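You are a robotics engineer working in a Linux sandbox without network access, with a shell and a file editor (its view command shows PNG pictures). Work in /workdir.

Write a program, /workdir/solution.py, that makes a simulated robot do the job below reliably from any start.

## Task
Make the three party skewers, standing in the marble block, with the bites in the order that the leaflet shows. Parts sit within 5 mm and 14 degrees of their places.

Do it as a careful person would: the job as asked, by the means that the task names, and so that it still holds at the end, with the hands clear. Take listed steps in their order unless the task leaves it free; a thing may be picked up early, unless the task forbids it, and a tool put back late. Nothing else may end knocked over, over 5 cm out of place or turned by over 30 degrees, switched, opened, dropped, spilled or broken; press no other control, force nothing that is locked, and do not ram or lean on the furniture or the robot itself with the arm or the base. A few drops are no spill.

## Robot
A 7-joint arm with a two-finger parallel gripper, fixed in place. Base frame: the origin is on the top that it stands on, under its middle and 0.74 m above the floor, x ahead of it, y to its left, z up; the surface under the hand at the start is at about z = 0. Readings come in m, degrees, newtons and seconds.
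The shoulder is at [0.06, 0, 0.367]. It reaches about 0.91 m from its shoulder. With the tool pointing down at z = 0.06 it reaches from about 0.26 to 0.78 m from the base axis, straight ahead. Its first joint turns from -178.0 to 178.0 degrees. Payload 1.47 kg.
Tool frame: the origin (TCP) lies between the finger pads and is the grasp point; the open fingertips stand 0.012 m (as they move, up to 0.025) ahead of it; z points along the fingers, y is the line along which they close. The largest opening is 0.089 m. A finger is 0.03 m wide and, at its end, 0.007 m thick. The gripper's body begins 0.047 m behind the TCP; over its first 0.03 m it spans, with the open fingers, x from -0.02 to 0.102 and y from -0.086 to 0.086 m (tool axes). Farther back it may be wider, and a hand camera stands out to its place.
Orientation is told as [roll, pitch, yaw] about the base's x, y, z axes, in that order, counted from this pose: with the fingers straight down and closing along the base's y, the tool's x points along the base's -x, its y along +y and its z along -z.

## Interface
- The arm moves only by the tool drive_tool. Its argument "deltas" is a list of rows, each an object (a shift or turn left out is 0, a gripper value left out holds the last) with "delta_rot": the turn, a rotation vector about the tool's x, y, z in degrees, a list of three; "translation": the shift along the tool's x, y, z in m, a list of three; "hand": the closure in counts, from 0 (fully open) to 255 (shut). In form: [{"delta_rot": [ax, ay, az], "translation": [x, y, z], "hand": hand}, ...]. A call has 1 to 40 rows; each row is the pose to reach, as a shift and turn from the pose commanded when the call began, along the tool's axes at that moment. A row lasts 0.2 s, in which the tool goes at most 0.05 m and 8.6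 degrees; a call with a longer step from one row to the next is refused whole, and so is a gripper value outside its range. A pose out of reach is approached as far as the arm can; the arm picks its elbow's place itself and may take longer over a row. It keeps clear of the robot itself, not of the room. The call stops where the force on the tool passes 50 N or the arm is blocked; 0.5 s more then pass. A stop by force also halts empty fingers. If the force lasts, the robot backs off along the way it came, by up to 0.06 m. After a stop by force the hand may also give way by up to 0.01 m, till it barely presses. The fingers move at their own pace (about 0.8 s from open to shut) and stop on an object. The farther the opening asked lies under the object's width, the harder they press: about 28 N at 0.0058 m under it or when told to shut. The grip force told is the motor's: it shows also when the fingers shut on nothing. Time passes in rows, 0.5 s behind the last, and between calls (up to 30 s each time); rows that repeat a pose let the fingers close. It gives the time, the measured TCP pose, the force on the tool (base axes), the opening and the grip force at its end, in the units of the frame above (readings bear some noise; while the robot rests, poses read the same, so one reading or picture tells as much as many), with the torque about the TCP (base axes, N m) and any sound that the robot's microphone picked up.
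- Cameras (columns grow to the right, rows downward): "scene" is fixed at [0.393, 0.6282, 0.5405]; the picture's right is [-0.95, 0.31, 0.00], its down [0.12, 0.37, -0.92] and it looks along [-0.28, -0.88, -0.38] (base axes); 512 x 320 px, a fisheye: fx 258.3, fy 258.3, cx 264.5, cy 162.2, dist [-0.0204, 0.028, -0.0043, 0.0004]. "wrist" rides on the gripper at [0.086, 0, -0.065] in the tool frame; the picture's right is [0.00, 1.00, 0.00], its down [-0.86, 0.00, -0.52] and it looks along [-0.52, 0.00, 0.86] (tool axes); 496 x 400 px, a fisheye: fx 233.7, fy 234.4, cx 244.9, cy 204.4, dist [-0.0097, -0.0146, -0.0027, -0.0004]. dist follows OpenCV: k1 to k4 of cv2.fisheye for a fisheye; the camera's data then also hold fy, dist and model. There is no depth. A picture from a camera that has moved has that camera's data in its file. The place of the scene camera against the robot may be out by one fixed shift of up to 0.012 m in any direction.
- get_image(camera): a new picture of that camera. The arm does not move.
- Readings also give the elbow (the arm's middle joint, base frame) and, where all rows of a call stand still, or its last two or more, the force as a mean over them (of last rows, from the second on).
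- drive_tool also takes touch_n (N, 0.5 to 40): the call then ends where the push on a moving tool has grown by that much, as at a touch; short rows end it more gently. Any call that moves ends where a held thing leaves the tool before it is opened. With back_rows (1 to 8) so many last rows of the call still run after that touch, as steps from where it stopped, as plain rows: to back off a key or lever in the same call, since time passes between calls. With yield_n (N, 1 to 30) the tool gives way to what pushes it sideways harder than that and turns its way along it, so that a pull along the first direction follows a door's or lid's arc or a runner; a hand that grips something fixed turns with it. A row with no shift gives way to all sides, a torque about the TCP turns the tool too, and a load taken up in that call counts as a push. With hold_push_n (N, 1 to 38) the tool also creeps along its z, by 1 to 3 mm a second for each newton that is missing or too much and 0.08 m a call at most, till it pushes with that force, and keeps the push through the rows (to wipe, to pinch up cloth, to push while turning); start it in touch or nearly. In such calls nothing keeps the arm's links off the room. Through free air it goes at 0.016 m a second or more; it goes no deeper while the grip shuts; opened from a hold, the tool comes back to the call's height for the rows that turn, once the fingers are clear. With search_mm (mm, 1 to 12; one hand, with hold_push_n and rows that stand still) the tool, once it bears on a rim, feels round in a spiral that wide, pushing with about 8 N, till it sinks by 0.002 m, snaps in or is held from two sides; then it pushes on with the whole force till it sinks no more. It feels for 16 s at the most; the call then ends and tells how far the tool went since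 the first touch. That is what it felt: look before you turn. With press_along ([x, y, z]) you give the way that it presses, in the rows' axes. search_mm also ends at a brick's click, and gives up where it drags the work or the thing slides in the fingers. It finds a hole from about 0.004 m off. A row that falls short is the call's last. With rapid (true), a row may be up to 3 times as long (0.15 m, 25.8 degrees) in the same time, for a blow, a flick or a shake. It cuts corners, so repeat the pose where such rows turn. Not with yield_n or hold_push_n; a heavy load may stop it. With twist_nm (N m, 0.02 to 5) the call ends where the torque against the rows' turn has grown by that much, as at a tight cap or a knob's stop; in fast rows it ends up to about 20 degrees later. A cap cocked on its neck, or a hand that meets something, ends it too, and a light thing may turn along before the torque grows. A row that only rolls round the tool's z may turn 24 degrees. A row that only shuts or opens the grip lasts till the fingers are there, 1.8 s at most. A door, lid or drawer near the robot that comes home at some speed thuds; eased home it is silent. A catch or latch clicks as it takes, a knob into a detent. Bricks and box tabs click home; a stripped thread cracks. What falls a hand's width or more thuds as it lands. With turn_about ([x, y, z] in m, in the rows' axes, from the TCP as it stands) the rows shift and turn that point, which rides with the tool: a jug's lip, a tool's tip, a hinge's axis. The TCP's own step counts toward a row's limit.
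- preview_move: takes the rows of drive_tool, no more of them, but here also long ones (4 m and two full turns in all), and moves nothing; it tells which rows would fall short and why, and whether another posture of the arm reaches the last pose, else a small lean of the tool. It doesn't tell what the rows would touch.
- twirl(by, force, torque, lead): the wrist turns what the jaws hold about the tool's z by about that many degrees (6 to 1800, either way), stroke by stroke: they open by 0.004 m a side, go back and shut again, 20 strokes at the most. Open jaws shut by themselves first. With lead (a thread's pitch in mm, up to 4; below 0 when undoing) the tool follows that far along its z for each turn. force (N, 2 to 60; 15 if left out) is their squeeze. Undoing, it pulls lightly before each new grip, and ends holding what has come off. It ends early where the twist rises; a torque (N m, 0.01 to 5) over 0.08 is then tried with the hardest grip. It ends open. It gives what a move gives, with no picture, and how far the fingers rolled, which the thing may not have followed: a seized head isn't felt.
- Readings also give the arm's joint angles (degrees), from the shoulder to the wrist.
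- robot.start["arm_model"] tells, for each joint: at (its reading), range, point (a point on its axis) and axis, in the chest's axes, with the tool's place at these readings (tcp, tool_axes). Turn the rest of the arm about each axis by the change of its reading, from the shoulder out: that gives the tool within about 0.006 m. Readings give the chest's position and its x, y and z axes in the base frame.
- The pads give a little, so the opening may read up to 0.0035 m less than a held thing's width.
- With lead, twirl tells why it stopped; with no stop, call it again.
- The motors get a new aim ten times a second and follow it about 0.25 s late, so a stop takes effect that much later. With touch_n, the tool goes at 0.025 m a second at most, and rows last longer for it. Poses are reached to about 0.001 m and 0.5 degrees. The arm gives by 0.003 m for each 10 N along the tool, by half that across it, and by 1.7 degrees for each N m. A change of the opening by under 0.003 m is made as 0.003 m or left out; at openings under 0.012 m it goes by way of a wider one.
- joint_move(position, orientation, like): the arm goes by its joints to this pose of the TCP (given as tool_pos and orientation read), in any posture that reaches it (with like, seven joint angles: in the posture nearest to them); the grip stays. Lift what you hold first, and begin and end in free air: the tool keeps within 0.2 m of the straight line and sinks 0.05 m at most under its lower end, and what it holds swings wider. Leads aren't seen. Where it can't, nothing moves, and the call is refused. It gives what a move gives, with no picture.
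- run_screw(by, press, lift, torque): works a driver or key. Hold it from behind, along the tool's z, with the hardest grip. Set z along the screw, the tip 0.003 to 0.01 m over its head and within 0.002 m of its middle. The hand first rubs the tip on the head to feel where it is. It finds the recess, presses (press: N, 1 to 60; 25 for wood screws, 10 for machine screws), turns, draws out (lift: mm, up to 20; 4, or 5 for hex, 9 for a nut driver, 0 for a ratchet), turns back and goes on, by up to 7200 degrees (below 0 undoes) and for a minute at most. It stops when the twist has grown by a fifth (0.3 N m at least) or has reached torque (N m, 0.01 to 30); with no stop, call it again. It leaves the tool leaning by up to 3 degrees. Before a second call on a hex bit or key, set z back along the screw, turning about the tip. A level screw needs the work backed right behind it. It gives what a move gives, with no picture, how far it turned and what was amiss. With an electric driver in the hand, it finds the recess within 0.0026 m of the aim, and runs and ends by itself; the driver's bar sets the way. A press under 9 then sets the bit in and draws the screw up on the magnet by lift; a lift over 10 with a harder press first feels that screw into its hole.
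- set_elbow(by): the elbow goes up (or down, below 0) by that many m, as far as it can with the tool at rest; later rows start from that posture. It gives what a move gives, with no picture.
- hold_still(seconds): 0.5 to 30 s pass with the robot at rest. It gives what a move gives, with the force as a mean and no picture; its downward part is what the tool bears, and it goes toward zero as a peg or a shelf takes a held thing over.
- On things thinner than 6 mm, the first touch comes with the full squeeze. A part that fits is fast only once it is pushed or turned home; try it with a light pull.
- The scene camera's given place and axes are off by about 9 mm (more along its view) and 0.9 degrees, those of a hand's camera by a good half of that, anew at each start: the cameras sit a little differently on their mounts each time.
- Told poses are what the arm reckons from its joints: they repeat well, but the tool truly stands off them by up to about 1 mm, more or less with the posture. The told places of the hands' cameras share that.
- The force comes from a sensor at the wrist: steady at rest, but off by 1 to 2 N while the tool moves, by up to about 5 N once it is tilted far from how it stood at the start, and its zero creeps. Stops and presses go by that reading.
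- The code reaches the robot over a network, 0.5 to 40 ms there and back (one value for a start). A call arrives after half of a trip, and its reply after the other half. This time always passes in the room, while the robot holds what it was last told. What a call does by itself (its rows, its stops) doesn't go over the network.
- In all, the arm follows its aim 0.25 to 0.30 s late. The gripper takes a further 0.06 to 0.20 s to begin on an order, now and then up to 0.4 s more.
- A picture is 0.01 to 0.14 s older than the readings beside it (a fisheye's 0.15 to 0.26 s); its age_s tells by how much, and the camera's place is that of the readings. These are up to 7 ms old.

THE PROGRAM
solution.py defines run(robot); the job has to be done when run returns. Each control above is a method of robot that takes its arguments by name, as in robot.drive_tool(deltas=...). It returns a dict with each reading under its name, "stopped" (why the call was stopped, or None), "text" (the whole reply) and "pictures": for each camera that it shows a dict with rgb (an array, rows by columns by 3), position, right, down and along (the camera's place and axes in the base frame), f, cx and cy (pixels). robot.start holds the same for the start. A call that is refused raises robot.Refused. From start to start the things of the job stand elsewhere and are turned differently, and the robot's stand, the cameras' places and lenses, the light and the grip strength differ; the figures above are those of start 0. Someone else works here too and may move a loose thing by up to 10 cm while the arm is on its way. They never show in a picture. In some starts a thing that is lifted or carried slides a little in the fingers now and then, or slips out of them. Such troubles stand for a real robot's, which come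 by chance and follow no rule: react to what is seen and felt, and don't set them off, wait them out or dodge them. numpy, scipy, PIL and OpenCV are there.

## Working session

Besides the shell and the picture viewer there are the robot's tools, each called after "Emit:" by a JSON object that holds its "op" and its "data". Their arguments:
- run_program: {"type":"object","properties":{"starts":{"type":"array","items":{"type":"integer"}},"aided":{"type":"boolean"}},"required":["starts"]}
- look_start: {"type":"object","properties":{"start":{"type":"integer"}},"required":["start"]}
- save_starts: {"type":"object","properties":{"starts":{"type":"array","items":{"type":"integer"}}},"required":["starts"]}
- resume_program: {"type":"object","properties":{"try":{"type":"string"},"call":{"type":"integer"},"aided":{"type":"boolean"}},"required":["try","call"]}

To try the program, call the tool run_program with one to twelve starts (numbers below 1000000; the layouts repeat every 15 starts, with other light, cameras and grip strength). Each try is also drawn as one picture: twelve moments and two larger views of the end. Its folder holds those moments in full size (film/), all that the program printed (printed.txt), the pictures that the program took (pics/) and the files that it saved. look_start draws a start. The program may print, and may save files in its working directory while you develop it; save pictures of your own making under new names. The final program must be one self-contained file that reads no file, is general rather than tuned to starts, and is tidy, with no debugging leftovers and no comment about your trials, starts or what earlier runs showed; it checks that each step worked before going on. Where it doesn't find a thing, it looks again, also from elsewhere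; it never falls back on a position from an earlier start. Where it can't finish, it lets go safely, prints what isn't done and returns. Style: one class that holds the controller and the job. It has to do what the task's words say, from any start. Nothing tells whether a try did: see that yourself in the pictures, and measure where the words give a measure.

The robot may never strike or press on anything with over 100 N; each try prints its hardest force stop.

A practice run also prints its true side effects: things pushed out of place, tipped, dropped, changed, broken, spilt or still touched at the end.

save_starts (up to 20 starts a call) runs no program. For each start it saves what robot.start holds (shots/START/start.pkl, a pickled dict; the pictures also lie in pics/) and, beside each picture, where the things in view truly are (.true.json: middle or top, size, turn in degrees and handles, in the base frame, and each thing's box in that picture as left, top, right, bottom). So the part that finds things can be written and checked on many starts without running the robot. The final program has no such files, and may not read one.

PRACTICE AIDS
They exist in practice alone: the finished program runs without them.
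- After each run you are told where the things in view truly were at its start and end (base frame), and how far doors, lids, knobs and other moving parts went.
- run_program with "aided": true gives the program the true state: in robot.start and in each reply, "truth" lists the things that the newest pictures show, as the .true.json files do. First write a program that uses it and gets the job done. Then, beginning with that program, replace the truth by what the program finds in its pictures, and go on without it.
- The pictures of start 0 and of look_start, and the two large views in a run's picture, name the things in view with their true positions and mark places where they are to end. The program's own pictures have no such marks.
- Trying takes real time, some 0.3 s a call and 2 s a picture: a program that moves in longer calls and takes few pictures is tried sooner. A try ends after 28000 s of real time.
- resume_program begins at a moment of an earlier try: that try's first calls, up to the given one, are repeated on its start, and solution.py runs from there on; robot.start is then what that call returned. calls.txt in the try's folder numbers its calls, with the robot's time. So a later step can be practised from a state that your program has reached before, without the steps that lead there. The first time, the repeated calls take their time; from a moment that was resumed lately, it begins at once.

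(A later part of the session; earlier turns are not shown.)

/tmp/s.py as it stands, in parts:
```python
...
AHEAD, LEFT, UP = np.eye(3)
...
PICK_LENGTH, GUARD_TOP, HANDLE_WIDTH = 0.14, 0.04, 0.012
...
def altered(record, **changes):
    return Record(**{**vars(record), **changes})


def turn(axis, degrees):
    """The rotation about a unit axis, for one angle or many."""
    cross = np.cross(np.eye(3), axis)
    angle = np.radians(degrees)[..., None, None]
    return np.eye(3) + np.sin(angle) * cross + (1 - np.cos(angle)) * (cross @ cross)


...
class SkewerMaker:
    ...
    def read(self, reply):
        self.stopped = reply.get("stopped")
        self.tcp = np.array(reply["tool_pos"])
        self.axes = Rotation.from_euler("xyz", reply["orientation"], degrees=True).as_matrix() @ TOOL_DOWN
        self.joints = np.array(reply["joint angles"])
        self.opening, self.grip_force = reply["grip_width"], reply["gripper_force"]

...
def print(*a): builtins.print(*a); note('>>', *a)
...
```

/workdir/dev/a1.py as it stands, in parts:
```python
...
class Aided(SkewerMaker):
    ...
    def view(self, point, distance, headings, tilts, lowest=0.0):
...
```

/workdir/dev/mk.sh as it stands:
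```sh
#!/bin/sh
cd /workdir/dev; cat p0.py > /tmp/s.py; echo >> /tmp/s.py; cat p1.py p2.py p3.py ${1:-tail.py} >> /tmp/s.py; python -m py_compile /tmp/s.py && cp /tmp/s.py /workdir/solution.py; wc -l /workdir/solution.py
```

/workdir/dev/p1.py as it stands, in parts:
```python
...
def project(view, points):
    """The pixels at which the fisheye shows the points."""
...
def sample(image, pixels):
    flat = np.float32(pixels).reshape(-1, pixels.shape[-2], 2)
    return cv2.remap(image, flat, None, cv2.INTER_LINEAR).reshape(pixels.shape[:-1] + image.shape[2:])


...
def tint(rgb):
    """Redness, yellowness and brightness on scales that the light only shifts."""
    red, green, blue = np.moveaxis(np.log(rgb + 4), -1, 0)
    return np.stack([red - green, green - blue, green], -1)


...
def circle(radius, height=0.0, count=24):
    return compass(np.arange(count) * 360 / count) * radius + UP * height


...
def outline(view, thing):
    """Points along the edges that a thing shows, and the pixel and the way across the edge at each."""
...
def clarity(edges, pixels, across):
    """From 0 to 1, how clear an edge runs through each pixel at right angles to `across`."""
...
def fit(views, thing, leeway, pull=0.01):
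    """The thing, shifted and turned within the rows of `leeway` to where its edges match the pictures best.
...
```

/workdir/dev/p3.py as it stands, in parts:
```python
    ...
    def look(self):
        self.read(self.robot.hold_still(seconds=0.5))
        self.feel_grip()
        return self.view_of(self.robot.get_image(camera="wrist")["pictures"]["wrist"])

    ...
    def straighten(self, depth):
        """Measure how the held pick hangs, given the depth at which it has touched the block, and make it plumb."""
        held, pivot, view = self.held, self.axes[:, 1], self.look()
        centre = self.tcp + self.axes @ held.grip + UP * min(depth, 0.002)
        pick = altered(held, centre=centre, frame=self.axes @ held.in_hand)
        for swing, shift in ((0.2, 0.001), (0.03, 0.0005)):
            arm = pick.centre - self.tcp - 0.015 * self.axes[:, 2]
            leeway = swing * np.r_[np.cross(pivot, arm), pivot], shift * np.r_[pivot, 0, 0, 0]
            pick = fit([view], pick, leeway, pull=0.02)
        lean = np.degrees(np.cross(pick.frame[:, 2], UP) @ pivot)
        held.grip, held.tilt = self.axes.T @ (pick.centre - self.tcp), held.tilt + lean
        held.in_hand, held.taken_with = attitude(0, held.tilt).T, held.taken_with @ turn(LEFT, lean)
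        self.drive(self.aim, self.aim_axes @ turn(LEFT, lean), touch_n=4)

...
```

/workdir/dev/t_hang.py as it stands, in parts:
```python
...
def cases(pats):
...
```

```bash
cd /workdir/dev; sed -n 330,520p p1.py; grep -n "foot_swing" -r p*.py final_063.py
```

```text
    The light is judged by the nearest ground that is not on the boxes `dark`.
    """
    spot = project(view, centre + np.vstack([circle(radius) for radius in (0.005, 0.007, 0.009)]))
    ring = centre + np.vstack([circle(radius) for radius in (0.028, 0.05, 0.07)])
    ring = project(view, ring[distance_from(dark, ring * FLAT) > 0.008][:24])
    light = np.median(sample(view.rgb, ring)[:, 1]) + 4
    red, green, blue = ((sample(view.rgb, spot) + 4) / light / np.exp([white[0], 0, -white[1]])).T ** 2.2
    chroma = np.array([np.percentile(red - green, 65), np.percentile(green - blue, 65)])
    seen = np.array([heading_of(chroma), np.log(length(chroma) + 0.01), np.median(blue)])
    misfits = {kind: length((seen - [hue, np.log(depth), pale]) / [8, 0.3, 0.25])
               for kind, (hue, depth, pale) in COLOURS.items()}
    hue, depth, pale = CUCUMBER_RIND
    misfits["cucumber"] = min(misfits["cucumber"], length((seen - [hue, np.log(depth), pale]) / [16, 0.4, 0.06]))
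    return misfits


def find_spots(view, reach, crowded):
    """Places where something of a bite's size differs in colour from all round it; closer set on `crowded` boxes."""
    step, sight = 0.002, view.axes[:, 2]
    grid = patch(view.eye + sight * (0.016 - view.eye[2]) / sight[2], np.eye(3), (reach, reach), step)
    pixels = project(view, grid)
    free, colour = sample(view.free, pixels), tint(sample(view.rgb, pixels)) * np.float32([2, 2, 0.8])
    free *= length(grid - view.eye) < 1.6 * view.eye[2]
    inner, outer = cv2.GaussianBlur(colour, (0, 0), 0.005 / step), cv2.GaussianBlur(colour, (0, 0), 0.003 / step)
    shifts = np.int32(np.round(circle(0.024, count=10)[:, :2] / step))
    contrast = np.sort([length(inner - np.roll(outer, shift, (0, 1))) for shift in shifts], 0)[1]
    contrast = cv2.GaussianBlur(contrast, (0, 0), 1.5) * cv2.erode(free, np.ones((21, 21)))
    near, far = (cv2.dilate(contrast, np.ones((size, size))) for size in (7, 15))
    return grid[(contrast > 0.13) & (contrast == np.where(distance_from(crowded, grid) < 0.01, near, far))]


def bore_shade(views, bite, bores):
    """For many directions of a bite's bore, how much darker its mouth looks in the pictures than the food round it."""
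    frames, shade = leaning(bores), 0.0
    for view in views:
        facing = bores @ (view.eye - bite.centre) / length(view.eye - bite.centre)
        mouths = bite.centre + bores * np.sign(facing)[:, None] * SIZES[bite.kind][1] / 2
        inner, outer = (project(view, mouths[:, None] + circle(radius, count=12) @ frames.swapaxes(1, 2))
                        for radius in (0.0015, 0.006))
        dark, light = (np.log(sample(view.rgb, ring)[..., :2].max(2) + 4) for ring in (inner, outer))
        weight = np.clip(np.abs(facing) / 0.3 - 1, 0, 1) * sample(view.free, inner).min(1)
        shade = shade + weight * np.tanh(2 * (np.percentile(light, 30, axis=1) - dark.mean(1)))
    return shade


def find_attitude(views, bite):
    """A bite that may have tipped over, with the attitude that pictures from several sides show."""
    for reach in (0.008, 0.003):
        bite = fit(views, bite, on_table(reach, 0, reach))
    bores = np.concatenate([turn(UP, np.arange(0, 360, 8)) @ turn(LEFT, lean) @ UP for lean in range(2, 100, 8)])
    shades, frames, guesses = bore_shade(views, bite, bores), [bite.frame], []
    for _ in range(3):
        frames.append(leaning(bores[shades.argmax()]))
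        shades[np.abs(bores @ frames[-1][:, 2]) > 0.9] = -np.inf
    for frame in frames:
        guess = altered(bite, frame=frame)
        for reach in (0.004, 0.002):
            guess = fit(views, guess, any_way(guess, reach))
        guess.shade = bore_shade(views, guess, guess.frame[None, :, 2])[0]
        guesses.append(guess)
    return max(guesses, key=lambda guess: guess.support + 0.2 * guess.shade)


def ridge(left, middle, right):
    """From 0 to 1, how much a colour stands out from those on both sides of it."""
    left, right = (middle - left) * np.float32([1.5, 1.5, 1]), (middle - right) * np.float32([1.5, 1.5, 1])
    strength = np.maximum(np.sqrt(np.maximum((left * right).sum(-1), 0)) - length(left - right) / 4 - 0.03, 0)
    return strength / (strength + 0.08)


def find_streaks(view, grid, screens):
    """Thin straight streaks of about a pick's length over a square grid, each as its middle and direction."""
    pixels, size, streaks = project(view, grid), len(grid), []
    sights = np.linspace(grid[::6, ::6], 0.4 * grid[::6, ::6] + 0.6 * view.eye, 12)
    unscreened = cv2.resize(np.float32(distance_from(screens, sights).min(0) >= 0.004), (size, size))
    flat = np.dstack([tint(sample(view.rgb, pixels)), sample(view.free, pixels) * unscreened])
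    for heading in range(0, 180, 4):
        spin = cv2.getRotationMatrix2D((size // 2, size // 2), heading, 1)
        turned = cv2.blur(cv2.warpAffine(flat, spin, (size, size)), (7, 1))
        sides = [np.roll(turned, shift, 0) for shift in (-4, 0, 4)]
        line = cv2.blur(ridge(*(side[..., :3] for side in sides)) * sides[0][..., 3] * sides[2][..., 3], (45, 1))
        line -= 0.7 * cv2.dilate(np.maximum(np.roll(line, 80, 1), np.roll(line, -80, 1)), np.ones((5, 1)))
        for row, column in np.argwhere((line > 0.15) & (line == cv2.dilate(line, np.ones((15, 41))))):
            offset = np.array([column - size // 2, row - size // 2, 0]) * length(grid[0, 1] - grid[0, 0])
            middle = grid[size // 2, size // 2] + turn(UP, heading) @ offset
            streaks.append((line[row, column], middle, compass(heading)))
    kept = []
    for _, middle, along in sorted(streaks, key=lambda streak: -streak[0]):
        if len(kept) < 12 and all(length(middle - other) > 0.02 for other, _ in kept):
            kept.append((middle, along))
    return kept


def pick_support(views, feet, rods, white):
    """For many picks, given by their feet and directions, how clearly the pictures show rod and brown handle."""
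    marks = []
    for handle, start, end, radius in ((False, 0.05, 0.135, 0.002), (True, 0.004, 0.034, 0.006)):
        points = feet[:, None] + rods[:, None] * np.linspace(start, end, 10)[:, None]
        total, count = 0.0, 0.0
        for view in views:
            side, distance = np.cross(rods, feet - view.eye)[:, None], length(points - view.eye)
            shift = side * ((radius + 0.01 * distance) / length(side))[..., None]
            pixels = [project(view, points + shift * k) for k in (-1, 0, 1)]
            colours = [tint(sample(view.rgb, spot)) - white for spot in pixels]
            brown = np.clip((colours[1][..., 0] - 0.2) / 0.15, 0, 1)
            shown = sample(view.free, pixels[1]) * (length(side) > 0.25 * distance)
            fitting = brown * (0.3 + ridge(*colours)) if handle else (1 - brown / 2) * ridge(*colours)
            total, count = total + (shown * fitting).sum(1), count + shown.sum(1)
        marks.append(total / np.maximum(count, 15))
    return marks[0] * marks[1]


def find_pick(views, around, white, floors, sockets, screens, earlier=()):
    """The likeliest pick that stands, leans or lies round a place, clear of the screens.

    The guard of a standing pick hides much of its handle, so its outline alone may vouch for it.
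    """
    feet = patch(around * FLAT, np.eye(3), (0.2, 0.2), 0.0025).reshape(-1, 3)
    feet = feet[length((feet[:, None] - sockets) * FLAT).min(1) > 0.008]
    feet = np.vstack([feet + UP * floor_height(floors, feet)[:, None], sockets])
    groups = [(feet, np.tile(UP, (len(feet), 1)))]
    grid = patch(around * FLAT + UP * 0.012, np.eye(3), (0.27, 0.27), 0.0015)
    for view in views:
        for middle, along in find_streaks(view, grid, screens):
            sights = middle + along * np.arange(-0.13, 0.13, 0.004)[:, None] - view.eye
            heights = floor_height(floors, view.eye + sights) + HANDLE_WIDTH / 2
            feet = view.eye + sights * ((heights - view.eye[2]) / sights[:, 2])[:, None]
            normal = np.cross(along, view.eye - middle)
            rods = turn(normal / length(normal), np.r_[PICK_RISES, 180 - PICK_RISES]) @ along
            groups.append((np.repeat(feet, len(rods), 0), np.tile(rods, (len(feet), 1))))
    guesses = []
    for feet, rods in groups:
        centres = feet + rods * PICK_LENGTH / 2
        guards, tips = feet + rods * GUARD_TOP, feet + rods * PICK_LENGTH
        possible = (guards[:, 2] > floor_height(floors, guards) + 0.007) & (tips[:, 2] > floor_height(floors, tips))
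        apart = distance_from(screens, centres + rods * np.array([-0.05, -0.01, 0.03])[:, None, None]).max(0) > 0.006
        marks = pick_support(views, feet, rods, white) * apart * possible
        best = marks.argmax()
        guesses.append(Record(kind="pick", centre=centres[best], frame=leaning(rods[best]), likeness=marks[best]))
    guesses = sorted(guesses, key=lambda pick: -pick.likeness)[:4] + list(earlier)
    guesses = [fit_twice(views, pick, leeway_of(pick, 0.006), leeway_of(pick, 0.002)) for pick in guesses]
    for pick in guesses:
        rod = pick.frame[None, :, 2]
        pick.likeness = pick_support(views, pick.centre - rod * PICK_LENGTH / 2, rod, white)[0]
    pick = max(guesses, key=lambda pick: pick.support + pick.likeness)
    return altered(pick, likeness=max(pick.likeness, upright(pick) * (pick.support - 0.1)))


def find_holder(views, trays):
    """The picks' holder: the brownest strip that runs across a tray."""
    guesses = []
    for view, tray in product(views, trays):
        grid = patch(tray.centre + UP * HOLDER_TOP, tray.frame, (HOLDER_HALF[0], TRAY_HALF[1] - 0.02), 0.002)
        pixels = project(view, grid)
        brown = sample(view.free, pixels) * (tint(sample(view.rgb, pixels)) - tray.colour)[..., :2].min(2).clip(0, 0.4)
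        strips = np.convolve(brown.mean(1), np.ones(15) / 15, "same")
        guesses.append((strips.max(), grid[strips.argmax()].mean(0) * FLAT, tray.frame))
    _, centre, frame = max(guesses, key=lambda guess: guess[0])
    return fit(views, Record(kind="holder", centre=centre, frame=frame), on_table(0.012, 3))
final_063.py:1599:    def foot_swing(self, slid):
final_063.py:1620:                depth = self.feel_way_in(over - self.foot_swing(depth) * FLAT, *stroke)
```

```bash
cd /workdir/dev; diff <(sed -n '/def check_load/,/def rise/p' final_063.py) <(sed -n '/def check_load/,/def rise/p' p3.py); diff p1.py old/p1_063.py; diff p2.py old/p2_063.py; diff p0.py old/p0_063.py
```

```text
26,37c26,27
<     def feel_way_in(self, over, entry, low, spacing, pace):
<         """Go down at spots round `over` till the load goes well in, and tell how far it passed the height `entry`."""
<         ways, depths = np.array([np.cross(self.aim_axes[:, 1], UP), self.aim_axes[:, 1]]) * spacing, []
<         for probe in PROBES:
<             spot = over + probe @ ways
<             self.drive(spot + UP * (entry + 0.008), touch_n=6)
<             self.drive(spot + UP * low, step=pace, touch_n=3)
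<             depths.append(entry - (self.tcp - over)[2])
<             if depths[-1] > WELL_IN:
<                 return depths[-1]
<             self.drive(spot + UP * (entry + 0.008))
<         return np.median(depths)
---
>     def lower(self, spot, entry, low, pace, room=0.008):
>         """Lower the load over a spot till it touches, and tell how far it passed the height `entry`.
39,40c29,40
<     def foot_swing(self, slid):
<         """How far the foot of the held pick has swung aside, given how far the pick has slid up in the fingers."""
---
>         It goes slowly from `room` over that height, and is lifted off again unless it went well in.
>         """
>         over = spot - self.aim_axes @ self.held.grip
>         self.drive(over + UP * (entry + room), touch_n=6)
>         self.drive(over + UP * low, step=pace, touch_n=3)
>         depth = entry - (self.tcp - over)[2]
>         if depth <= WELL_IN:
>             self.drive(over + UP * (entry + 0.008 - min(depth, 0)))
>         return depth
> 
>     def straighten(self, depth):
>         """Measure how the held pick hangs, given the depth at which it has touched the block, and make it plumb."""
42,45c42,66
<         pick = altered(held, centre=self.tcp + self.axes @ held.grip + UP * slid, frame=self.axes @ held.in_hand)
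<         arm = pick.centre - self.tcp - 0.015 * self.axes[:, 2]
<         found = fit([view], pick, [0.1 * np.r_[np.cross(pivot, arm), pivot], np.r_[0.001 * pivot, 0, 0, 0]])
<         return found.centre - pick.centre - (found.frame - pick.frame)[:, 2] * PICK_LENGTH / 2
---
>         centre = self.tcp + self.axes @ held.grip + UP * min(depth, 0.002)
>         pick = altered(held, centre=centre, frame=self.axes @ held.in_hand)
>         for swing, shift in ((0.2, 0.001), (0.03, 0.0005)):
>             arm = pick.centre - self.tcp - 0.015 * self.axes[:, 2]
>             leeway = swing * np.r_[np.cross(pivot, arm), pivot], shift * np.r_[pivot, 0, 0, 0]
>             pick = fit([view], pick, leeway, pull=0.02)
>         lean = np.degrees(np.cross(pick.frame[:, 2], UP) @ pivot)
>         held.grip, held.tilt = self.axes.T @ (pick.centre - self.tcp), held.tilt + lean
>         held.in_hand, held.taken_with = attitude(0, held.tilt).T, held.taken_with @ turn(LEFT, lean)
>         self.drive(self.aim, self.aim_axes @ turn(LEFT, lean), touch_n=4)
> 
>     def feel_way_in(self, place, spacing, *stroke):
>         """Lower the load at spots round a place till it goes well in, and tell how far.
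> 
>         A miss swings a leaning pick farther in the fingers, so it is straightened before the next spot.
>         """
>         kind = self.held.kind
>         ways = np.array([np.cross(self.aim_axes[:, 1], UP), self.aim_axes[:, 1]]) * spacing
>         for probe in PROBES[:1] * (kind == "pick") + PROBES:
>             depth = self.lower(place + probe @ ways, *stroke)
>             if depth > WELL_IN:
>                 return depth
>             if kind == "pick":
>                 self.straighten(depth)
>         raise Setback(f"the {kind} does not go in")
48c69,72
<         """Stand the held pick in its hole or thread the held bite, and let go."""
---
>         """Stand the held pick in its hole or thread the held bite, and let go.
> 
>         A pick that seems to have slid in the fingers is first touched down beside the hole, to tell by how much.
>         """
51,53c75
<         slid = min(self.check_load(view, -0.018 if kind == "pick" else 0), 0.002)
<         held.grip = held.grip + plan.axes.T @ UP * slid
<         over, half = self.hole(slot) - plan.axes @ held.grip, SIZES[kind][1] / 2
---
>         place, half = self.hole(slot), SIZES[kind][1] / 2
55,60c77,82
<             hole = fit([view], Record(kind="hole", centre=self.hole(slot), frame=np.eye(3)), on_table(0.004), pull=0.02)
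<             over += (hole.centre - self.hole(slot)) / 2 * (hole.support > 0.45)
<             stroke = BLOCK_TOP + half, plan.low + min(slid, 0) - 0.005, 0.002, 0.002
<             depth = self.feel_way_in(over, *stroke)
<             if depth <= WELL_IN:
<                 depth = self.feel_way_in(over - self.foot_swing(depth) * FLAT, *stroke)
---
>             hole = fit([view], Record(kind="hole", centre=place, frame=np.eye(3)), on_table(0.004), pull=0.02)
>             place = (place + hole.centre) / 2 if hole.support > 0.45 else place
>             stroke = BLOCK_TOP + half, plan.low - 0.005, 0.002
>             if abs(self.check_load(view, -0.018)) > 0.003:
>                 self.straighten(self.lower(place + 0.013 * plan.axes[:, 1], *stroke, room=0.036))
>             depth = self.feel_way_in(place, 0.002, *stroke)
62,64c84,85
<             depth = self.feel_way_in(over, PICK_TIP + half, plan.low, 0.0026, 0.005)
<         if depth <= WELL_IN:
<             raise Setback(f"the {kind} does not go in")
---
>             held.grip = held.grip + plan.axes.T @ UP * min(self.check_load(view, 0), 0.002)
>             depth = self.feel_way_in(place, 0.0026, PICK_TIP + half, plan.low, 0.005)
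```

```bash
cd /workdir/dev; cp p1.py old/p1_070.py; cp p3.py old/p3_070.py; python - <<'E'
s=open('p1.py').read()
new='''def find_hang(view, pick, pad, pivot):
    """A held pick, swung about the fingers' pads to where the picture shows its outline and its brown handle best."""
    swings, guesses = np.arange(-12, 12.5, 0.5), []
    rings = np.array([circle(0.003, 0.003), circle(0.007, GUARD_TOP)]) - UP * PICK_LENGTH / 2
    for spin in turn(pivot, swings):
        guess = altered(pick, centre=pad + spin @ (pick.centre - pad), frame=spin @ pick.frame)
        _, pixels, across = outline(view, guess)
        clear = np.mean([clarity(edges, pixels, across).sum() for edges in view.edges]) if len(pixels) else 0
        handle, guard = tint(sample(view.rgb, project(view, guess.centre + rings @ guess.frame.T)))[..., 0].mean(1)
        guesses.append((guess, clear, len(pixels), handle - guard))
    picks, clear, shown, brown = zip(*guesses)
    pick = picks[np.argmax(np.divide(clear, max(*shown, 1)) * (1 - (swings / 20) ** 2) + 0.7 * np.array(brown))]
    leeway = 0.02 * np.r_[np.cross(pivot, pick.centre - pad), pivot], 0.001 * np.r_[pivot, 0, 0, 0]
    return fit([view], pick, leeway, pull=0.02)


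def find_holder('''
s=s.replace('def find_holder(',new,1); open('p1.py','w').write(s)
s=open('p3.py').read()
old=s[s.index("        held, pivot, view = self.held, self.axes[:, 1], self.look()\n"):s.index("        lean = np.degrees(np.cross(pick.frame[:, 2], UP) @ pivot)")]
s=s.replace(old,'''        held, pivot, view = self.held, self.axes[:, 1], self.look()
        centre = self.tcp + self.axes @ held.grip + UP * min(depth, 0.002)
        pick = altered(held, centre=centre, frame=self.axes @ held.in_hand)
        pick = find_hang(view, pick, self.tcp + 0.015 * self.axes[:, 2], pivot)
''')
open('p3.py','w').write(s)
E
cat > t_h5.py <<'E'
import sys
exec(open('t_hang.py').read().split('SG=1')[0])
E=[];bad=[];t0=time.process_time()
for d,k,tag,v,tcp,axes,h,t in cases(['069','070','062','064','053','04']):
    pivot=axes[:,1]; side=np.cross(pivot,UP); c=np.array(t['centre']); pad=tcp+0.015*axes[:,2]
    c0=tcp+axes@h.grip
    if h.tilt is None or (d=='069_start600' and h.tilt>80) or (d=='070_start608' and h.tilt>25): continue
    p=find_hang(v,altered(h,centre=c0+UP*(c[2]-c0[2]),frame=axes@h.in_hand),pad,pivot)
    lean=np.degrees(np.cross(p.frame[:,2],UP)@pivot); e=abs(lean)-t['tilt']; x=1000*side@(p.centre-c)
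    E.append((e,x,h.tilt,p.support))
    if abs(e)>2 or abs(x)>3: bad.append((d,k,tag[0],round(h.tilt),round(float(lean),1),t['tilt'],round(float(x),1),round(float(p.support),2)))
E=np.array(E); print(len(E),np.sqrt((E[:,:2]**2).mean(0)),(time.process_time()-t0)/len(E)); print(*bad,sep='\n')
for lo,hi in((-70,-30),(-30,-5),(-5,5),(5,15),(15,35),(35,70),(70,100)):
    m=(E[:,2]>=lo)&(E[:,2]<hi)
    if m.any(): print(lo,hi,m.sum(),np.sqrt((E[m,:2]**2).mean(0)),np.percentile(E[m,3],[5,50])*100)
E
python t_h5.py
```

```text
283 [1.2 1.2] 0.2737884352014135
('069_start600', 80, 'h', 54, 12.6, 1, 10.5, 0.27)
('070_start608', 29, 'h', 20, -4.8, 2, -2.8, 0.22)
('070_start608', 57, 'h', -47, 8.4, 7, -4.0, 0.52)
('070_start608', 58, 's', -47, 8.8, 7, -4.2, 0.54)
('041_start6319', 80, 'h', 47, -11.5, 0, -9.6, 0.35)
('042_start6319', 59, 'h', 54, -3.5, 0, -3.4, 0.0)
('042_start6319', 74, 'h', 55, 4.5, 1, 4.2, 0.0)
-70 -30 2 [1.6 4.1] [51.7 52.7]
-5 5 211 [0.5 0.8] [41.6 48. ]
5 15 54 [0.6 0.5] [32.3 38.9]
15 35 9 [1.2 1.1] [23.4 27.6]
35 70 5 [7.6 6.8] [0. 0.]
70 100 2 [0.5 0.7] [51.  51.8]
```

```bash
cd /workdir/dev; cat > t_h6.py <<'E'
import sys
exec(open('t_hang.py').read().split('SG=1')[0])
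E=[]
for d,k,tag,v,tcp,axes,h,t in cases(['069','070','062','064','053','04']):
    pivot=axes[:,1]; c=np.array(t['centre']); pad=tcp+0.015*axes[:,2]
    c0=tcp+axes@h.grip
    if h.tilt is None: continue
    p=altered(h,centre=c0+UP*(c[2]-c0[2]),frame=axes@h.in_hand)
    n=len(outline(v,p)[0]); foot=sample(v.free,project(v,(p.centre-p.frame[:,2]*0.067)[None]))[0]
    E.append((h.tilt,n,foot))
    if abs(h.tilt)>15: print(d,k,round(h.tilt),n,foot,1000*h.grip)
E=np.array(E); m=abs(E[:,0])<=15; print(np.percentile(E[m,1],[0,5,50,100]),E[m,2].min())
E
python t_h6.py
```

```text
069_start600 49 90 65 1.0 [-7.9 -0.  15.3]
069_start600 53 90 62 1.0 [-7.9 -0.  15.3]
069_start600 54 90 61 1.0 [-6.2  0.  15.3]
069_start600 55 93 68 1.0 [-1.2 -0.3 15.2]
069_start600 56 99 62 0.6875 [-5.5 -0.3 14.4]
069_start600 57 100 63 0.0 [-4.5 -0.2 14.5]
069_start600 58 101 62 0.0 [-4.4 -0.5 14.4]
069_start600 59 102 59 0.0 [-4.  -0.2 14.5]
069_start600 60 100 68 0.0 [-4.1 -0.6 14.6]
069_start600 61 103 64 0.0 [-4.  -0.6 14.4]
069_start600 62 105 70 0.0 [-3.4 -0.4 14.4]
069_start600 63 102 64 0.0 [-6.4 -0.5 14. ]
069_start600 64 104 68 0.0 [-3.7 -0.4 14.4]
069_start600 65 103 64 0.0 [-3.3 -0.3 14.6]
069_start600 80 54 16 0.0 [-33.8  -0.   41.9]
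070_start608 29 20 85 1.0 [-14.7   0.   54.5]
070_start608 30 20 83 1.0 [-14.7   0.   54.5]
070_start608 31 32 26 0.0 [-23.5  -1.5  52.1]
070_start608 32 32 27 0.0 [-22.5  -1.9  50.3]
070_start608 33 32 27 0.0 [-21.4  -1.5  49. ]
070_start608 34 33 21 0.0 [-21.9  -2.4  48.5]
070_start608 35 32 32 0.0 [-20.5  -1.7  48.5]
070_start608 36 32 32 0.0 [-20.7  -1.4  48.6]
070_start608 37 32 26 0.0 [-20.6  -1.3  48. ]
070_start608 38 32 28 0.0 [-20.3  -2.   47.6]
070_start608 39 32 33 0.0 [-19.8  -2.1  47.6]
070_start608 40 32 34 0.0 [-19.5  -1.8  47.1]
070_start608 41 32 30 0.0 [-19.6  -1.8  47. ]
070_start608 42 32 31 0.0 [-19.   -2.3  46.4]
070_start608 57 -47 169 1.0 [29.4 -0.  46.8]
070_start608 58 -47 170 1.0 [29.4 -0.  46.8]
041_start203 28 20 80 1.0 [-13.4  -0.   54.8]
041_start6319 45 55 6 0.0 [-33.5  -0.   41.7]
041_start6319 80 47 5 0.0 [-29.6  -0.   47.9]
042_start203 28 20 79 1.0 [-14.8   0.   54.4]
042_start6319 59 54 9 0.0 [-33.1   0.   46.2]
042_start6319 74 55 7 0.0 [-33.5  -0.   41.5]
043_start203 58 20 82 1.0 [-14.2   0.   54.2]
043_start203 73 20 81 1.0 [-14.4  -0.   54.7]
045_start8 33 20 86 1.0 [-14.5  -0.   54.4]
046_start8 33 20 84 1.0 [-13.7  -0.   54.4]
048_start8 33 20 87 1.0 [-14.    0.   54.4]
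049_start40 36 84 54 1.0 [-41.4   0.   18.7]
049_start40 40 84 61 1.0 [-41.4   0.   18.7]
[106. 110. 128. 148.] 1.0
```

```bash
cd /workdir/dev; python - <<'E'
s=open('p1.py').read()
s=s.replace('''    """A held pick, swung about the fingers' pads to where the picture shows its outline and its brown handle best."""
''','''    """A held pick, swung about the fingers' pads to where the picture shows its outline and its brown handle best.

    If the fingers hide most of it, it is taken to hang as it was.
    """
    if len(outline(view, pick)[0]) < 45:
        return pick
''')
open('p1.py','w').write(s)
E
./mk.sh tail_k.py
```

```text
1856 /workdir/solution.py
```

Emit:
{"op": "run_program", "data": {"starts": [608,604,610,600,8,203,607,611], "aided": true}}

```text
start 608: the program ran to its end; ended at 196 s after 151 calls; force stops 0; side effects: none; picture: runs/071_start608/film.png
truly, at the start (base frame, m): marble block middle [0.286, 0.146, 0.016], turned -114.0 degrees; party pick middle [0.362, 0.495, 0.074], turned -84.0 degrees; cucumber chunk middle [0.2, 0.416, 0.012], turned -84.0 degrees; mozzarella pearl middle [0.241, -0.127, 0.015], turned -85.0 degrees; pierced tomato middle [0.247, -0.193, 0.016], turned -85.0 degrees; queen olive middle [0.235, -0.061, 0.015], turned -85.0 degrees; party pick middle [0.368, 0.435, 0.074], turned -84.0 degrees; salami chunk middle [0.207, 0.351, 0.012], turned -84.0 degrees; cheddar cube middle [0.192, 0.482, 0.014], turned -84.0 degrees; cucumber chunk middle [0.291, 0.36, 0.012], turned -84.0 degrees; pierced tomato middle [0.325, -0.053, 0.016], turned -85.0 degrees; party pick middle [0.375, 0.376, 0.074], turned -84.0 degrees; cheddar cube middle [0.284, 0.426, 0.014], turned -84.0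 degrees; salami chunk middle [0.277, 0.492, 0.012], turned -84.0 degrees; mozzarella pearl middle [0.336, -0.185, 0.015], turned -85.0 degrees; queen olive middle [0.331, -0.119, 0.015], turned -85.0 degrees
truly, at the end (base frame, m): marble block middle [0.286, 0.146, 0.016], turned -114.0 degrees; party pick middle [0.258, 0.082, 0.078], turned -60.0 degrees; cucumber chunk middle [0.199, 0.416, 0.012], turned -84.0 degrees; mozzarella pearl middle [0.241, -0.127, 0.015], turned -85.0 degrees; pierced tomato middle [0.247, -0.193, 0.016], turned -85.0 degrees; queen olive middle [0.235, -0.061, 0.015], turned -85.0 degrees; party pick middle [0.285, 0.146, 0.078], turned -61.0 degrees; salami chunk middle [0.207, 0.351, 0.012], turned -84.0 degrees; cheddar cube middle [0.192, 0.482, 0.014], turned -84.0 degrees; cucumber chunk middle [0.291, 0.36, 0.012], turned -84.0 degrees; pierced tomato middle [0.325, -0.053, 0.016], turned -85.0 degrees; party pick middle [0.314, 0.21, 0.078], turned -61.0 degrees; cheddar cube middle [0.284, 0.426, 0.014], turned -84.0 degrees; salami chunk middle [0.276, 0.491, 0.012], turned -84.0 degrees; mozzarella pearl middle [0.336, -0.185, 0.015], turned -85.0 degrees; queen olive middle [0.331, -0.119, 0.015], turned -85.0 degrees

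start 604: the program ran to its end; ended at 235 s after 163 calls; force stops 0; side effects: none; picture: runs/071_start604/film.png
truly, at the start (base frame, m): marble block middle [0.452, -0.052, 0.016], turned -73.0 degrees; party pick middle [0.296, 0.246, 0.074], turned -40.0 degrees; cucumber chunk middle [0.232, 0.077, 0.012], turned -40.0 degrees; mozzarella pearl middle [0.606, -0.273, 0.015], turned -40.0 degrees; pierced tomato middle [0.656, -0.316, 0.016], turned -40.0 degrees; queen olive middle [0.555, -0.231, 0.015], turned -40.0 degrees; party pick middle [0.342, 0.207, 0.074], turned -40.0 degrees; salami chunk middle [0.283, 0.035, 0.012], turned -40.0 degrees; cheddar cube middle [0.182, 0.12, 0.014], turned -40.0 degrees; cucumber chunk middle [0.337, 0.1, 0.012], turned -40.0 degrees; pierced tomato middle [0.614, -0.162, 0.016], turned -40.0 degrees; party pick middle [0.388, 0.169, 0.074], turned -40.0 degrees; cheddar cube middle [0.287, 0.142, 0.014], turned -40.0 degrees; salami chunk middle [0.236, 0.185, 0.012], turned -40.0 degrees; mozzarella pearl middle [0.714, -0.247, 0.015], turned -40.0 degrees; queen olive middle [0.664, -0.205, 0.015], turned -40.0 degrees
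truly, at the end (base frame, m): marble block middle [0.452, -0.052, 0.016], turned -73.0 degrees; party pick middle [0.473, -0.119, 0.078], turned -160.0 degrees; cucumber chunk middle [0.232, 0.077, 0.012], turned -40.0 degrees; mozzarella pearl middle [0.606, -0.273, 0.015], turned -40.0 degrees; pierced tomato middle [0.656, -0.316, 0.016], turned -40.0 degrees; queen olive middle [0.555, -0.231, 0.015], turned -40.0 degrees; party pick middle [0.452, -0.052, 0.078], turned -128.0 degrees; salami chunk middle [0.283, 0.035, 0.012], turned -40.0 degrees; cheddar cube middle [0.182, 0.12, 0.014], turned -40.0 degrees; cucumber chunk middle [0.337, 0.1, 0.012], turned -40.0 degrees; pierced tomato middle [0.614, -0.162, 0.016], turned -40.0 degrees; party pick middle [0.431, 0.015, 0.078], turned -20.0 degrees; cheddar cube middle [0.287, 0.142, 0.014], turned -40.0 degrees; salami chunk middle [0.236, 0.185, 0.012], turned -40.0 degrees; mozzarella pearl middle [0.714, -0.247, 0.015], turned -40.0 degrees; queen olive middle [0.664, -0.205, 0.015], turned -40.0 degrees
Setback: the views of the block disagree

start 610: the program ran to its end; ended at 191 s after 140 calls; force stops 0; side effects: none; picture: runs/071_start610/film.png
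truly, at the start (base frame, m): marble block middle [0.437, -0.067, 0.016], turned -51.0 degrees; party pick middle [0.301, 0.238, 0.074], turned -48.0 degrees; cucumber chunk middle [0.214, 0.08, 0.012], turned -48.0 degrees; mozzarella pearl middle [0.61, -0.267, 0.015], turned -46.0 degrees; pierced tomato middle [0.656, -0.315, 0.016], turned -46.0 degrees; queen olive middle [0.565, -0.219, 0.015], turned -46.0 degrees; party pick middle [0.341, 0.193, 0.074], turned -48.0 degrees; salami chunk middle [0.258, 0.031, 0.012], turned -48.0 degrees; cheddar cube middle [0.17, 0.129, 0.014], turned -48.0 degrees; cucumber chunk middle [0.322, 0.088, 0.012], turned -48.0 degrees; pierced tomato middle [0.63, -0.157, 0.016], turned -46.0 degrees; party pick middle [0.381, 0.149, 0.074], turned -48.0 degrees; cheddar cube middle [0.278, 0.137, 0.014], turned -48.0 degrees; salami chunk middle [0.234, 0.186, 0.012], turned -48.0 degrees; mozzarella pearl middle [0.721, -0.253, 0.015], turned -46.0 degrees; queen olive middle [0.675, -0.205, 0.015], turned -46.0 degrees
truly, at the end (base frame, m): marble block middle [0.437, -0.067, 0.016], turned -51.0 degrees; party pick middle [0.481, -0.121, 0.078], turned -68.0 degrees; cucumber chunk middle [0.214, 0.08, 0.012], turned -48.0 degrees; mozzarella pearl middle [0.61, -0.267, 0.015], turned -46.0 degrees; pierced tomato middle [0.656, -0.315, 0.016], turned -46.0 degrees; queen olive middle [0.565, -0.219, 0.015], turned -46.0 degrees; party pick middle [0.437, -0.067, 0.078], turned -106.0 degrees; salami chunk middle [0.258, 0.031, 0.012], turned -48.0 degrees; cheddar cube middle [0.17, 0.129, 0.014], turned -48.0 degrees; cucumber chunk middle [0.322, 0.088, 0.012], turned -48.0 degrees; pierced tomato middle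 [0.63, -0.157, 0.016], turned -46.0 degrees; party pick middle [0.393, -0.012, 0.078], turned 77.0 degrees; cheddar cube middle [0.278, 0.137, 0.014], turned -48.0 degrees; salami chunk middle [0.234, 0.186, 0.012], turned -48.0 degrees; mozzarella pearl middle [0.721, -0.253, 0.015], turned -46.0 degrees; queen olive middle [0.675, -0.205, 0.015], turned -46.0 degrees

start 600: the program ran to its end; ended at 195 s after 144 calls; force stops 0; side effects: none; picture: runs/071_start600/film.png
truly, at the start (base frame, m): marble block middle [0.284, 0.358, 0.016], turned -101.0 degrees; party pick middle [0.389, 0.677, 0.074], turned -88.0 degrees; cucumber chunk middle [0.221, 0.612, 0.012], turned -88.0 degrees; mozzarella pearl middle [0.25, 0.082, 0.015], turned -89.0 degrees; pierced tomato middle [0.251, 0.016, 0.016], turned -89.0 degrees; queen olive middle [0.249, 0.148, 0.015], turned -89.0 degrees; party pick middle [0.391, 0.617, 0.074], turned -88.0 degrees; salami chunk middle [0.223, 0.546, 0.012], turned -88.0 degrees; cheddar cube middle [0.219, 0.677, 0.014], turned -88.0 degrees; cucumber chunk middle [0.308, 0.548, 0.012], turned -88.0 degrees; pierced tomato middle [0.339, 0.149, 0.016], turned -89.0 degrees; party pick middle [0.393, 0.557, 0.074], turned -88.0 degrees; cheddar cube middle [0.306, 0.614, 0.014], turned -88.0 degrees; salami chunk middle [0.304, 0.68, 0.012], turned -88.0 degrees; mozzarella pearl middle [0.341, 0.017, 0.015], turned -89.0 degrees; queen olive middle [0.34, 0.083, 0.015], turned -89.0 degrees
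truly, at the end (base frame, m): marble block middle [0.284, 0.358, 0.016], turned -101.0 degrees; party pick middle [0.271, 0.289, 0.078], turned 5.0 degrees; cucumber chunk middle [0.221, 0.612, 0.012], turned -88.0 degrees; mozzarella pearl middle [0.25, 0.082, 0.015], turned -89.0 degrees; pierced tomato middle [0.251, 0.016, 0.016], turned -89.0 degrees; queen olive middle [0.249, 0.148, 0.015], turned -89.0 degrees; party pick middle [0.284, 0.358, 0.078], turned -45.0 degrees; salami chunk middle [0.223, 0.546, 0.012], turned -88.0 degrees; cheddar cube middle [0.219, 0.677, 0.014], turned -88.0 degrees; cucumber chunk middle [0.308, 0.548, 0.012], turned -88.0 degrees; pierced tomato middle [0.339, 0.149, 0.016], turned -89.0 degrees; party pick middle [0.297, 0.426, 0.078], turned -45.0 degrees; cheddar cube middle [0.306, 0.614, 0.014], turned -88.0 degrees; salami chunk middle [0.304, 0.68, 0.012], turned -88.0 degrees; mozzarella pearl middle [0.341, 0.017, 0.015], turned -89.0 degrees; queen olive middle [0.34, 0.083, 0.015], turned -89.0 degrees

start 8: the program ran to its end; ended at 198 s after 150 calls; force stops 0; side effects: none; picture: runs/071_start8/film.png
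truly, at the start (base frame, m): marble block middle [0.286, 0.146, 0.016], turned -114.0 degrees; party pick middle [0.362, 0.495, 0.074], turned -84.0 degrees; cucumber chunk middle [0.2, 0.416, 0.012], turned -84.0 degrees; mozzarella pearl middle [0.241, -0.127, 0.015], turned -85.0 degrees; pierced tomato middle [0.247, -0.193, 0.016], turned -85.0 degrees; queen olive middle [0.235, -0.061, 0.015], turned -85.0 degrees; party pick middle [0.368, 0.435, 0.074], turned -84.0 degrees; salami chunk middle [0.207, 0.351, 0.012], turned -84.0 degrees; cheddar cube middle [0.192, 0.482, 0.014], turned -84.0 degrees; cucumber chunk middle [0.291, 0.36, 0.012], turned -84.0 degrees; pierced tomato middle [0.325, -0.053, 0.016], turned -85.0 degrees; party pick middle [0.375, 0.376, 0.074], turned -84.0 degrees; cheddar cube middle [0.284, 0.426, 0.014], turned -84.0 degrees; salami chunk middle [0.277, 0.492, 0.012], turned -84.0 degrees; mozzarella pearl middle [0.336, -0.185, 0.015], turned -85.0 degrees; queen olive middle [0.331, -0.119, 0.015], turned -85.0 degrees
truly, at the end (base frame, m): marble block middle [0.286, 0.146, 0.016], turned -114.0 degrees; party pick middle [0.257, 0.082, 0.078], turned -62.0 degrees; cucumber chunk middle [0.2, 0.416, 0.012], turned -84.0 degrees; mozzarella pearl middle [0.241, -0.127, 0.015], turned -85.0 degrees; pierced tomato middle [0.247, -0.193, 0.016], turned -85.0 degrees; queen olive middle [0.235, -0.061, 0.015], turned -85.0 degrees; party pick middle [0.286, 0.146, 0.078], turned -61.0 degrees; salami chunk middle [0.207, 0.351, 0.012], turned -84.0 degrees; cheddar cube middle [0.192, 0.482, 0.014], turned -84.0 degrees; cucumber chunk middle [0.291, 0.36, 0.012], turned -84.0 degrees; pierced tomato middle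 [0.325, -0.053, 0.016], turned -85.0 degrees; party pick middle [0.314, 0.21, 0.078], turned 120.0 degrees; cheddar cube middle [0.284, 0.426, 0.014], turned -84.0 degrees; salami chunk middle [0.277, 0.492, 0.012], turned -84.0 degrees; mozzarella pearl middle [0.336, -0.185, 0.015], turned -85.0 degrees; queen olive middle [0.331, -0.119, 0.015], turned -85.0 degrees

start 203: the program ran to its end; ended at 344 s after 228 calls; force stops 0; side effects: none; picture: runs/071_start203/film.png
truly, at the start (base frame, m): marble block middle [0.286, 0.146, 0.016], turned -114.0 degrees; party pick middle [0.362, 0.495, 0.074], turned -84.0 degrees; cucumber chunk middle [0.2, 0.416, 0.012], turned -84.0 degrees; mozzarella pearl middle [0.241, -0.127, 0.015], turned -85.0 degrees; pierced tomato middle [0.247, -0.193, 0.016], turned -85.0 degrees; queen olive middle [0.235, -0.061, 0.015], turned -85.0 degrees; party pick middle [0.368, 0.435, 0.074], turned -84.0 degrees; salami chunk middle [0.207, 0.351, 0.012], turned -84.0 degrees; cheddar cube middle [0.192, 0.482, 0.014], turned -84.0 degrees; cucumber chunk middle [0.291, 0.36, 0.012], turned -84.0 degrees; pierced tomato middle [0.325, -0.053, 0.016], turned -85.0 degrees; party pick middle [0.375, 0.376, 0.074], turned -84.0 degrees; cheddar cube middle [0.284, 0.426, 0.014], turned -84.0 degrees; salami chunk middle [0.277, 0.492, 0.012], turned -84.0 degrees; mozzarella pearl middle [0.336, -0.185, 0.015], turned -85.0 degrees; queen olive middle [0.331, -0.119, 0.015], turned -85.0 degrees
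truly, at the end (base frame, m): marble block middle [0.286, 0.146, 0.016], turned -114.0 degrees; party pick middle [0.257, 0.082, 0.078], turned -33.0 degrees; cucumber chunk middle [0.2, 0.416, 0.012], turned -84.0 degrees; mozzarella pearl middle [0.241, -0.127, 0.015], turned -85.0 degrees; pierced tomato middle [0.247, -0.193, 0.016], turned -85.0 degrees; queen olive middle [0.235, -0.061, 0.015], turned -85.0 degrees; party pick middle [0.286, 0.146, 0.078], turned -62.0 degrees; salami chunk middle [0.207, 0.351, 0.012], turned -84.0 degrees; cheddar cube middle [0.192, 0.482, 0.014], turned -84.0 degrees; cucumber chunk middle [0.291, 0.36, 0.012], turned -84.0 degrees; pierced tomato middle [0.325, -0.053, 0.016], turned -85.0 degrees; party pick middle [0.314, 0.21, 0.078], turned 119.0 degrees; cheddar cube middle [0.284, 0.426, 0.014], turned -84.0 degrees; salami chunk middle [0.277, 0.492, 0.012], turned -84.0 degrees; mozzarella pearl middle [0.336, -0.185, 0.015], turned -85.0 degrees; queen olive middle [0.331, -0.119, 0.015], turned -85.0 degrees
Setback: the pick is not on its seat

start 607: the program ran to its end; ended at 192 s after 139 calls; force stops 0; side effects: none; picture: runs/071_start607/film.png
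truly, at the start (base frame, m): marble block middle [0.422, -0.053, 0.016], turned -43.0 degrees; party pick middle [0.295, 0.265, 0.074], turned -43.0 degrees; cucumber chunk middle [0.222, 0.1, 0.012], turned -43.0 degrees; mozzarella pearl middle [0.609, -0.247, 0.015], turned -45.0 degrees; pierced tomato middle [0.655, -0.293, 0.016], turned -45.0 degrees; queen olive middle [0.562, -0.2, 0.015], turned -45.0 degrees; party pick middle [0.338, 0.224, 0.074], turned -43.0 degrees; salami chunk middle [0.27, 0.055, 0.012], turned -43.0 degrees; cheddar cube middle [0.174, 0.146, 0.014], turned -43.0 degrees; cucumber chunk middle [0.328, 0.117, 0.012], turned -43.0 degrees; pierced tomato middle [0.626, -0.136, 0.016], turned -45.0 degrees; party pick middle [0.382, 0.183, 0.074], turned -43.0 degrees; cheddar cube middle [0.28, 0.162, 0.014], turned -43.0 degrees; salami chunk middle [0.232, 0.207, 0.012], turned -43.0 degrees; mozzarella pearl middle [0.719, -0.23, 0.015], turned -45.0 degrees; queen olive middle [0.672, -0.183, 0.015], turned -45.0 degrees
truly, at the end (base frame, m): marble block middle [0.422, -0.053, 0.016], turned -43.0 degrees; party pick middle [0.472, -0.102, 0.078], turned -59.0 degrees; cucumber chunk middle [0.222, 0.1, 0.012], turned -43.0 degrees; mozzarella pearl middle [0.609, -0.247, 0.015], turned -45.0 degrees; pierced tomato middle [0.655, -0.293, 0.016], turned -45.0 degrees; queen olive middle [0.562, -0.2, 0.015], turned -45.0 degrees; party pick middle [0.422, -0.054, 0.078], turned -101.0 degrees; salami chunk middle [0.27, 0.055, 0.012], turned -43.0 degrees; cheddar cube middle [0.174, 0.146, 0.014], turned -43.0 degrees; cucumber chunk middle [0.328, 0.117, 0.012], turned -43.0 degrees; pierced tomato middle [0.626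, -0.136, 0.016], turned -45.0 degrees; party pick middle [0.371, -0.005, 0.078], turned -100.0 degrees; cheddar cube middle [0.28, 0.162, 0.014], turned -43.0 degrees; salami chunk middle [0.232, 0.207, 0.012], turned -43.0 degrees; mozzarella pearl middle [0.719, -0.23, 0.015], turned -45.0 degrees; queen olive middle [0.672, -0.183, 0.015], turned -45.0 degrees

start 611: the program ran to its end; ended at 198 s after 140 calls; force stops 0; side effects: none; picture: runs/071_start611/film.png
truly, at the start (base frame, m): marble block middle [0.472, -0.086, 0.016], turned -57.0 degrees; party pick middle [0.309, 0.223, 0.074], turned -40.0 degrees; cucumber chunk middle [0.246, 0.054, 0.012], turned -40.0 degrees; mozzarella pearl middle [0.644, -0.282, 0.015], turned -45.0 degrees; pierced tomato middle [0.691, -0.329, 0.016], turned -45.0 degrees; queen olive middle [0.598, -0.235, 0.015], turned -45.0 degrees; party pick middle [0.355, 0.185, 0.074], turned -40.0 degrees; salami chunk middle [0.296, 0.012, 0.012], turned -40.0 degrees; cheddar cube middle [0.195, 0.097, 0.014], turned -40.0 degrees; cucumber chunk middle [0.351, 0.077, 0.012], turned -40.0 degrees; pierced tomato middle [0.661, -0.172, 0.016], turned -45.0 degrees; party pick middle [0.401, 0.146, 0.074], turned -40.0 degrees; cheddar cube middle [0.3, 0.119, 0.014], turned -40.0 degrees; salami chunk middle [0.25, 0.162, 0.012], turned -40.0 degrees; mozzarella pearl middle [0.754, -0.265, 0.015], turned -45.0 degrees; queen olive middle [0.708, -0.219, 0.015], turned -45.0 degrees
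truly, at the end (base frame, m): marble block middle [0.472, -0.086, 0.016], turned -57.0 degrees; party pick middle [0.51, -0.144, 0.078], turned -76.0 degrees; cucumber chunk middle [0.246, 0.054, 0.012], turned -40.0 degrees; mozzarella pearl middle [0.644, -0.282, 0.015], turned -45.0 degrees; pierced tomato middle [0.691, -0.329, 0.016], turned -45.0 degrees; queen olive middle [0.598, -0.235, 0.015], turned -45.0 degrees; party pick middle [0.471, -0.086, 0.078], turned -111.0 degrees; salami chunk middle [0.296, 0.012, 0.012], turned -40.0 degrees; cheddar cube middle [0.195, 0.097, 0.014], turned -40.0 degrees; cucumber chunk middle [0.351, 0.077, 0.012], turned -40.0 degrees; pierced tomato middle [0.661, -0.172, 0.016], turned -45.0 degrees; party pick middle [0.433, -0.028, 0.078], turned -111.0 degrees; cheddar cube middle [0.3, 0.119, 0.014], turned -40.0 degrees; salami chunk middle [0.25, 0.162, 0.012], turned -40.0 degrees; mozzarella pearl middle [0.754, -0.265, 0.015], turned -45.0 degrees; queen olive middle [0.708, -0.219, 0.015], turned -45.0 degrees
```

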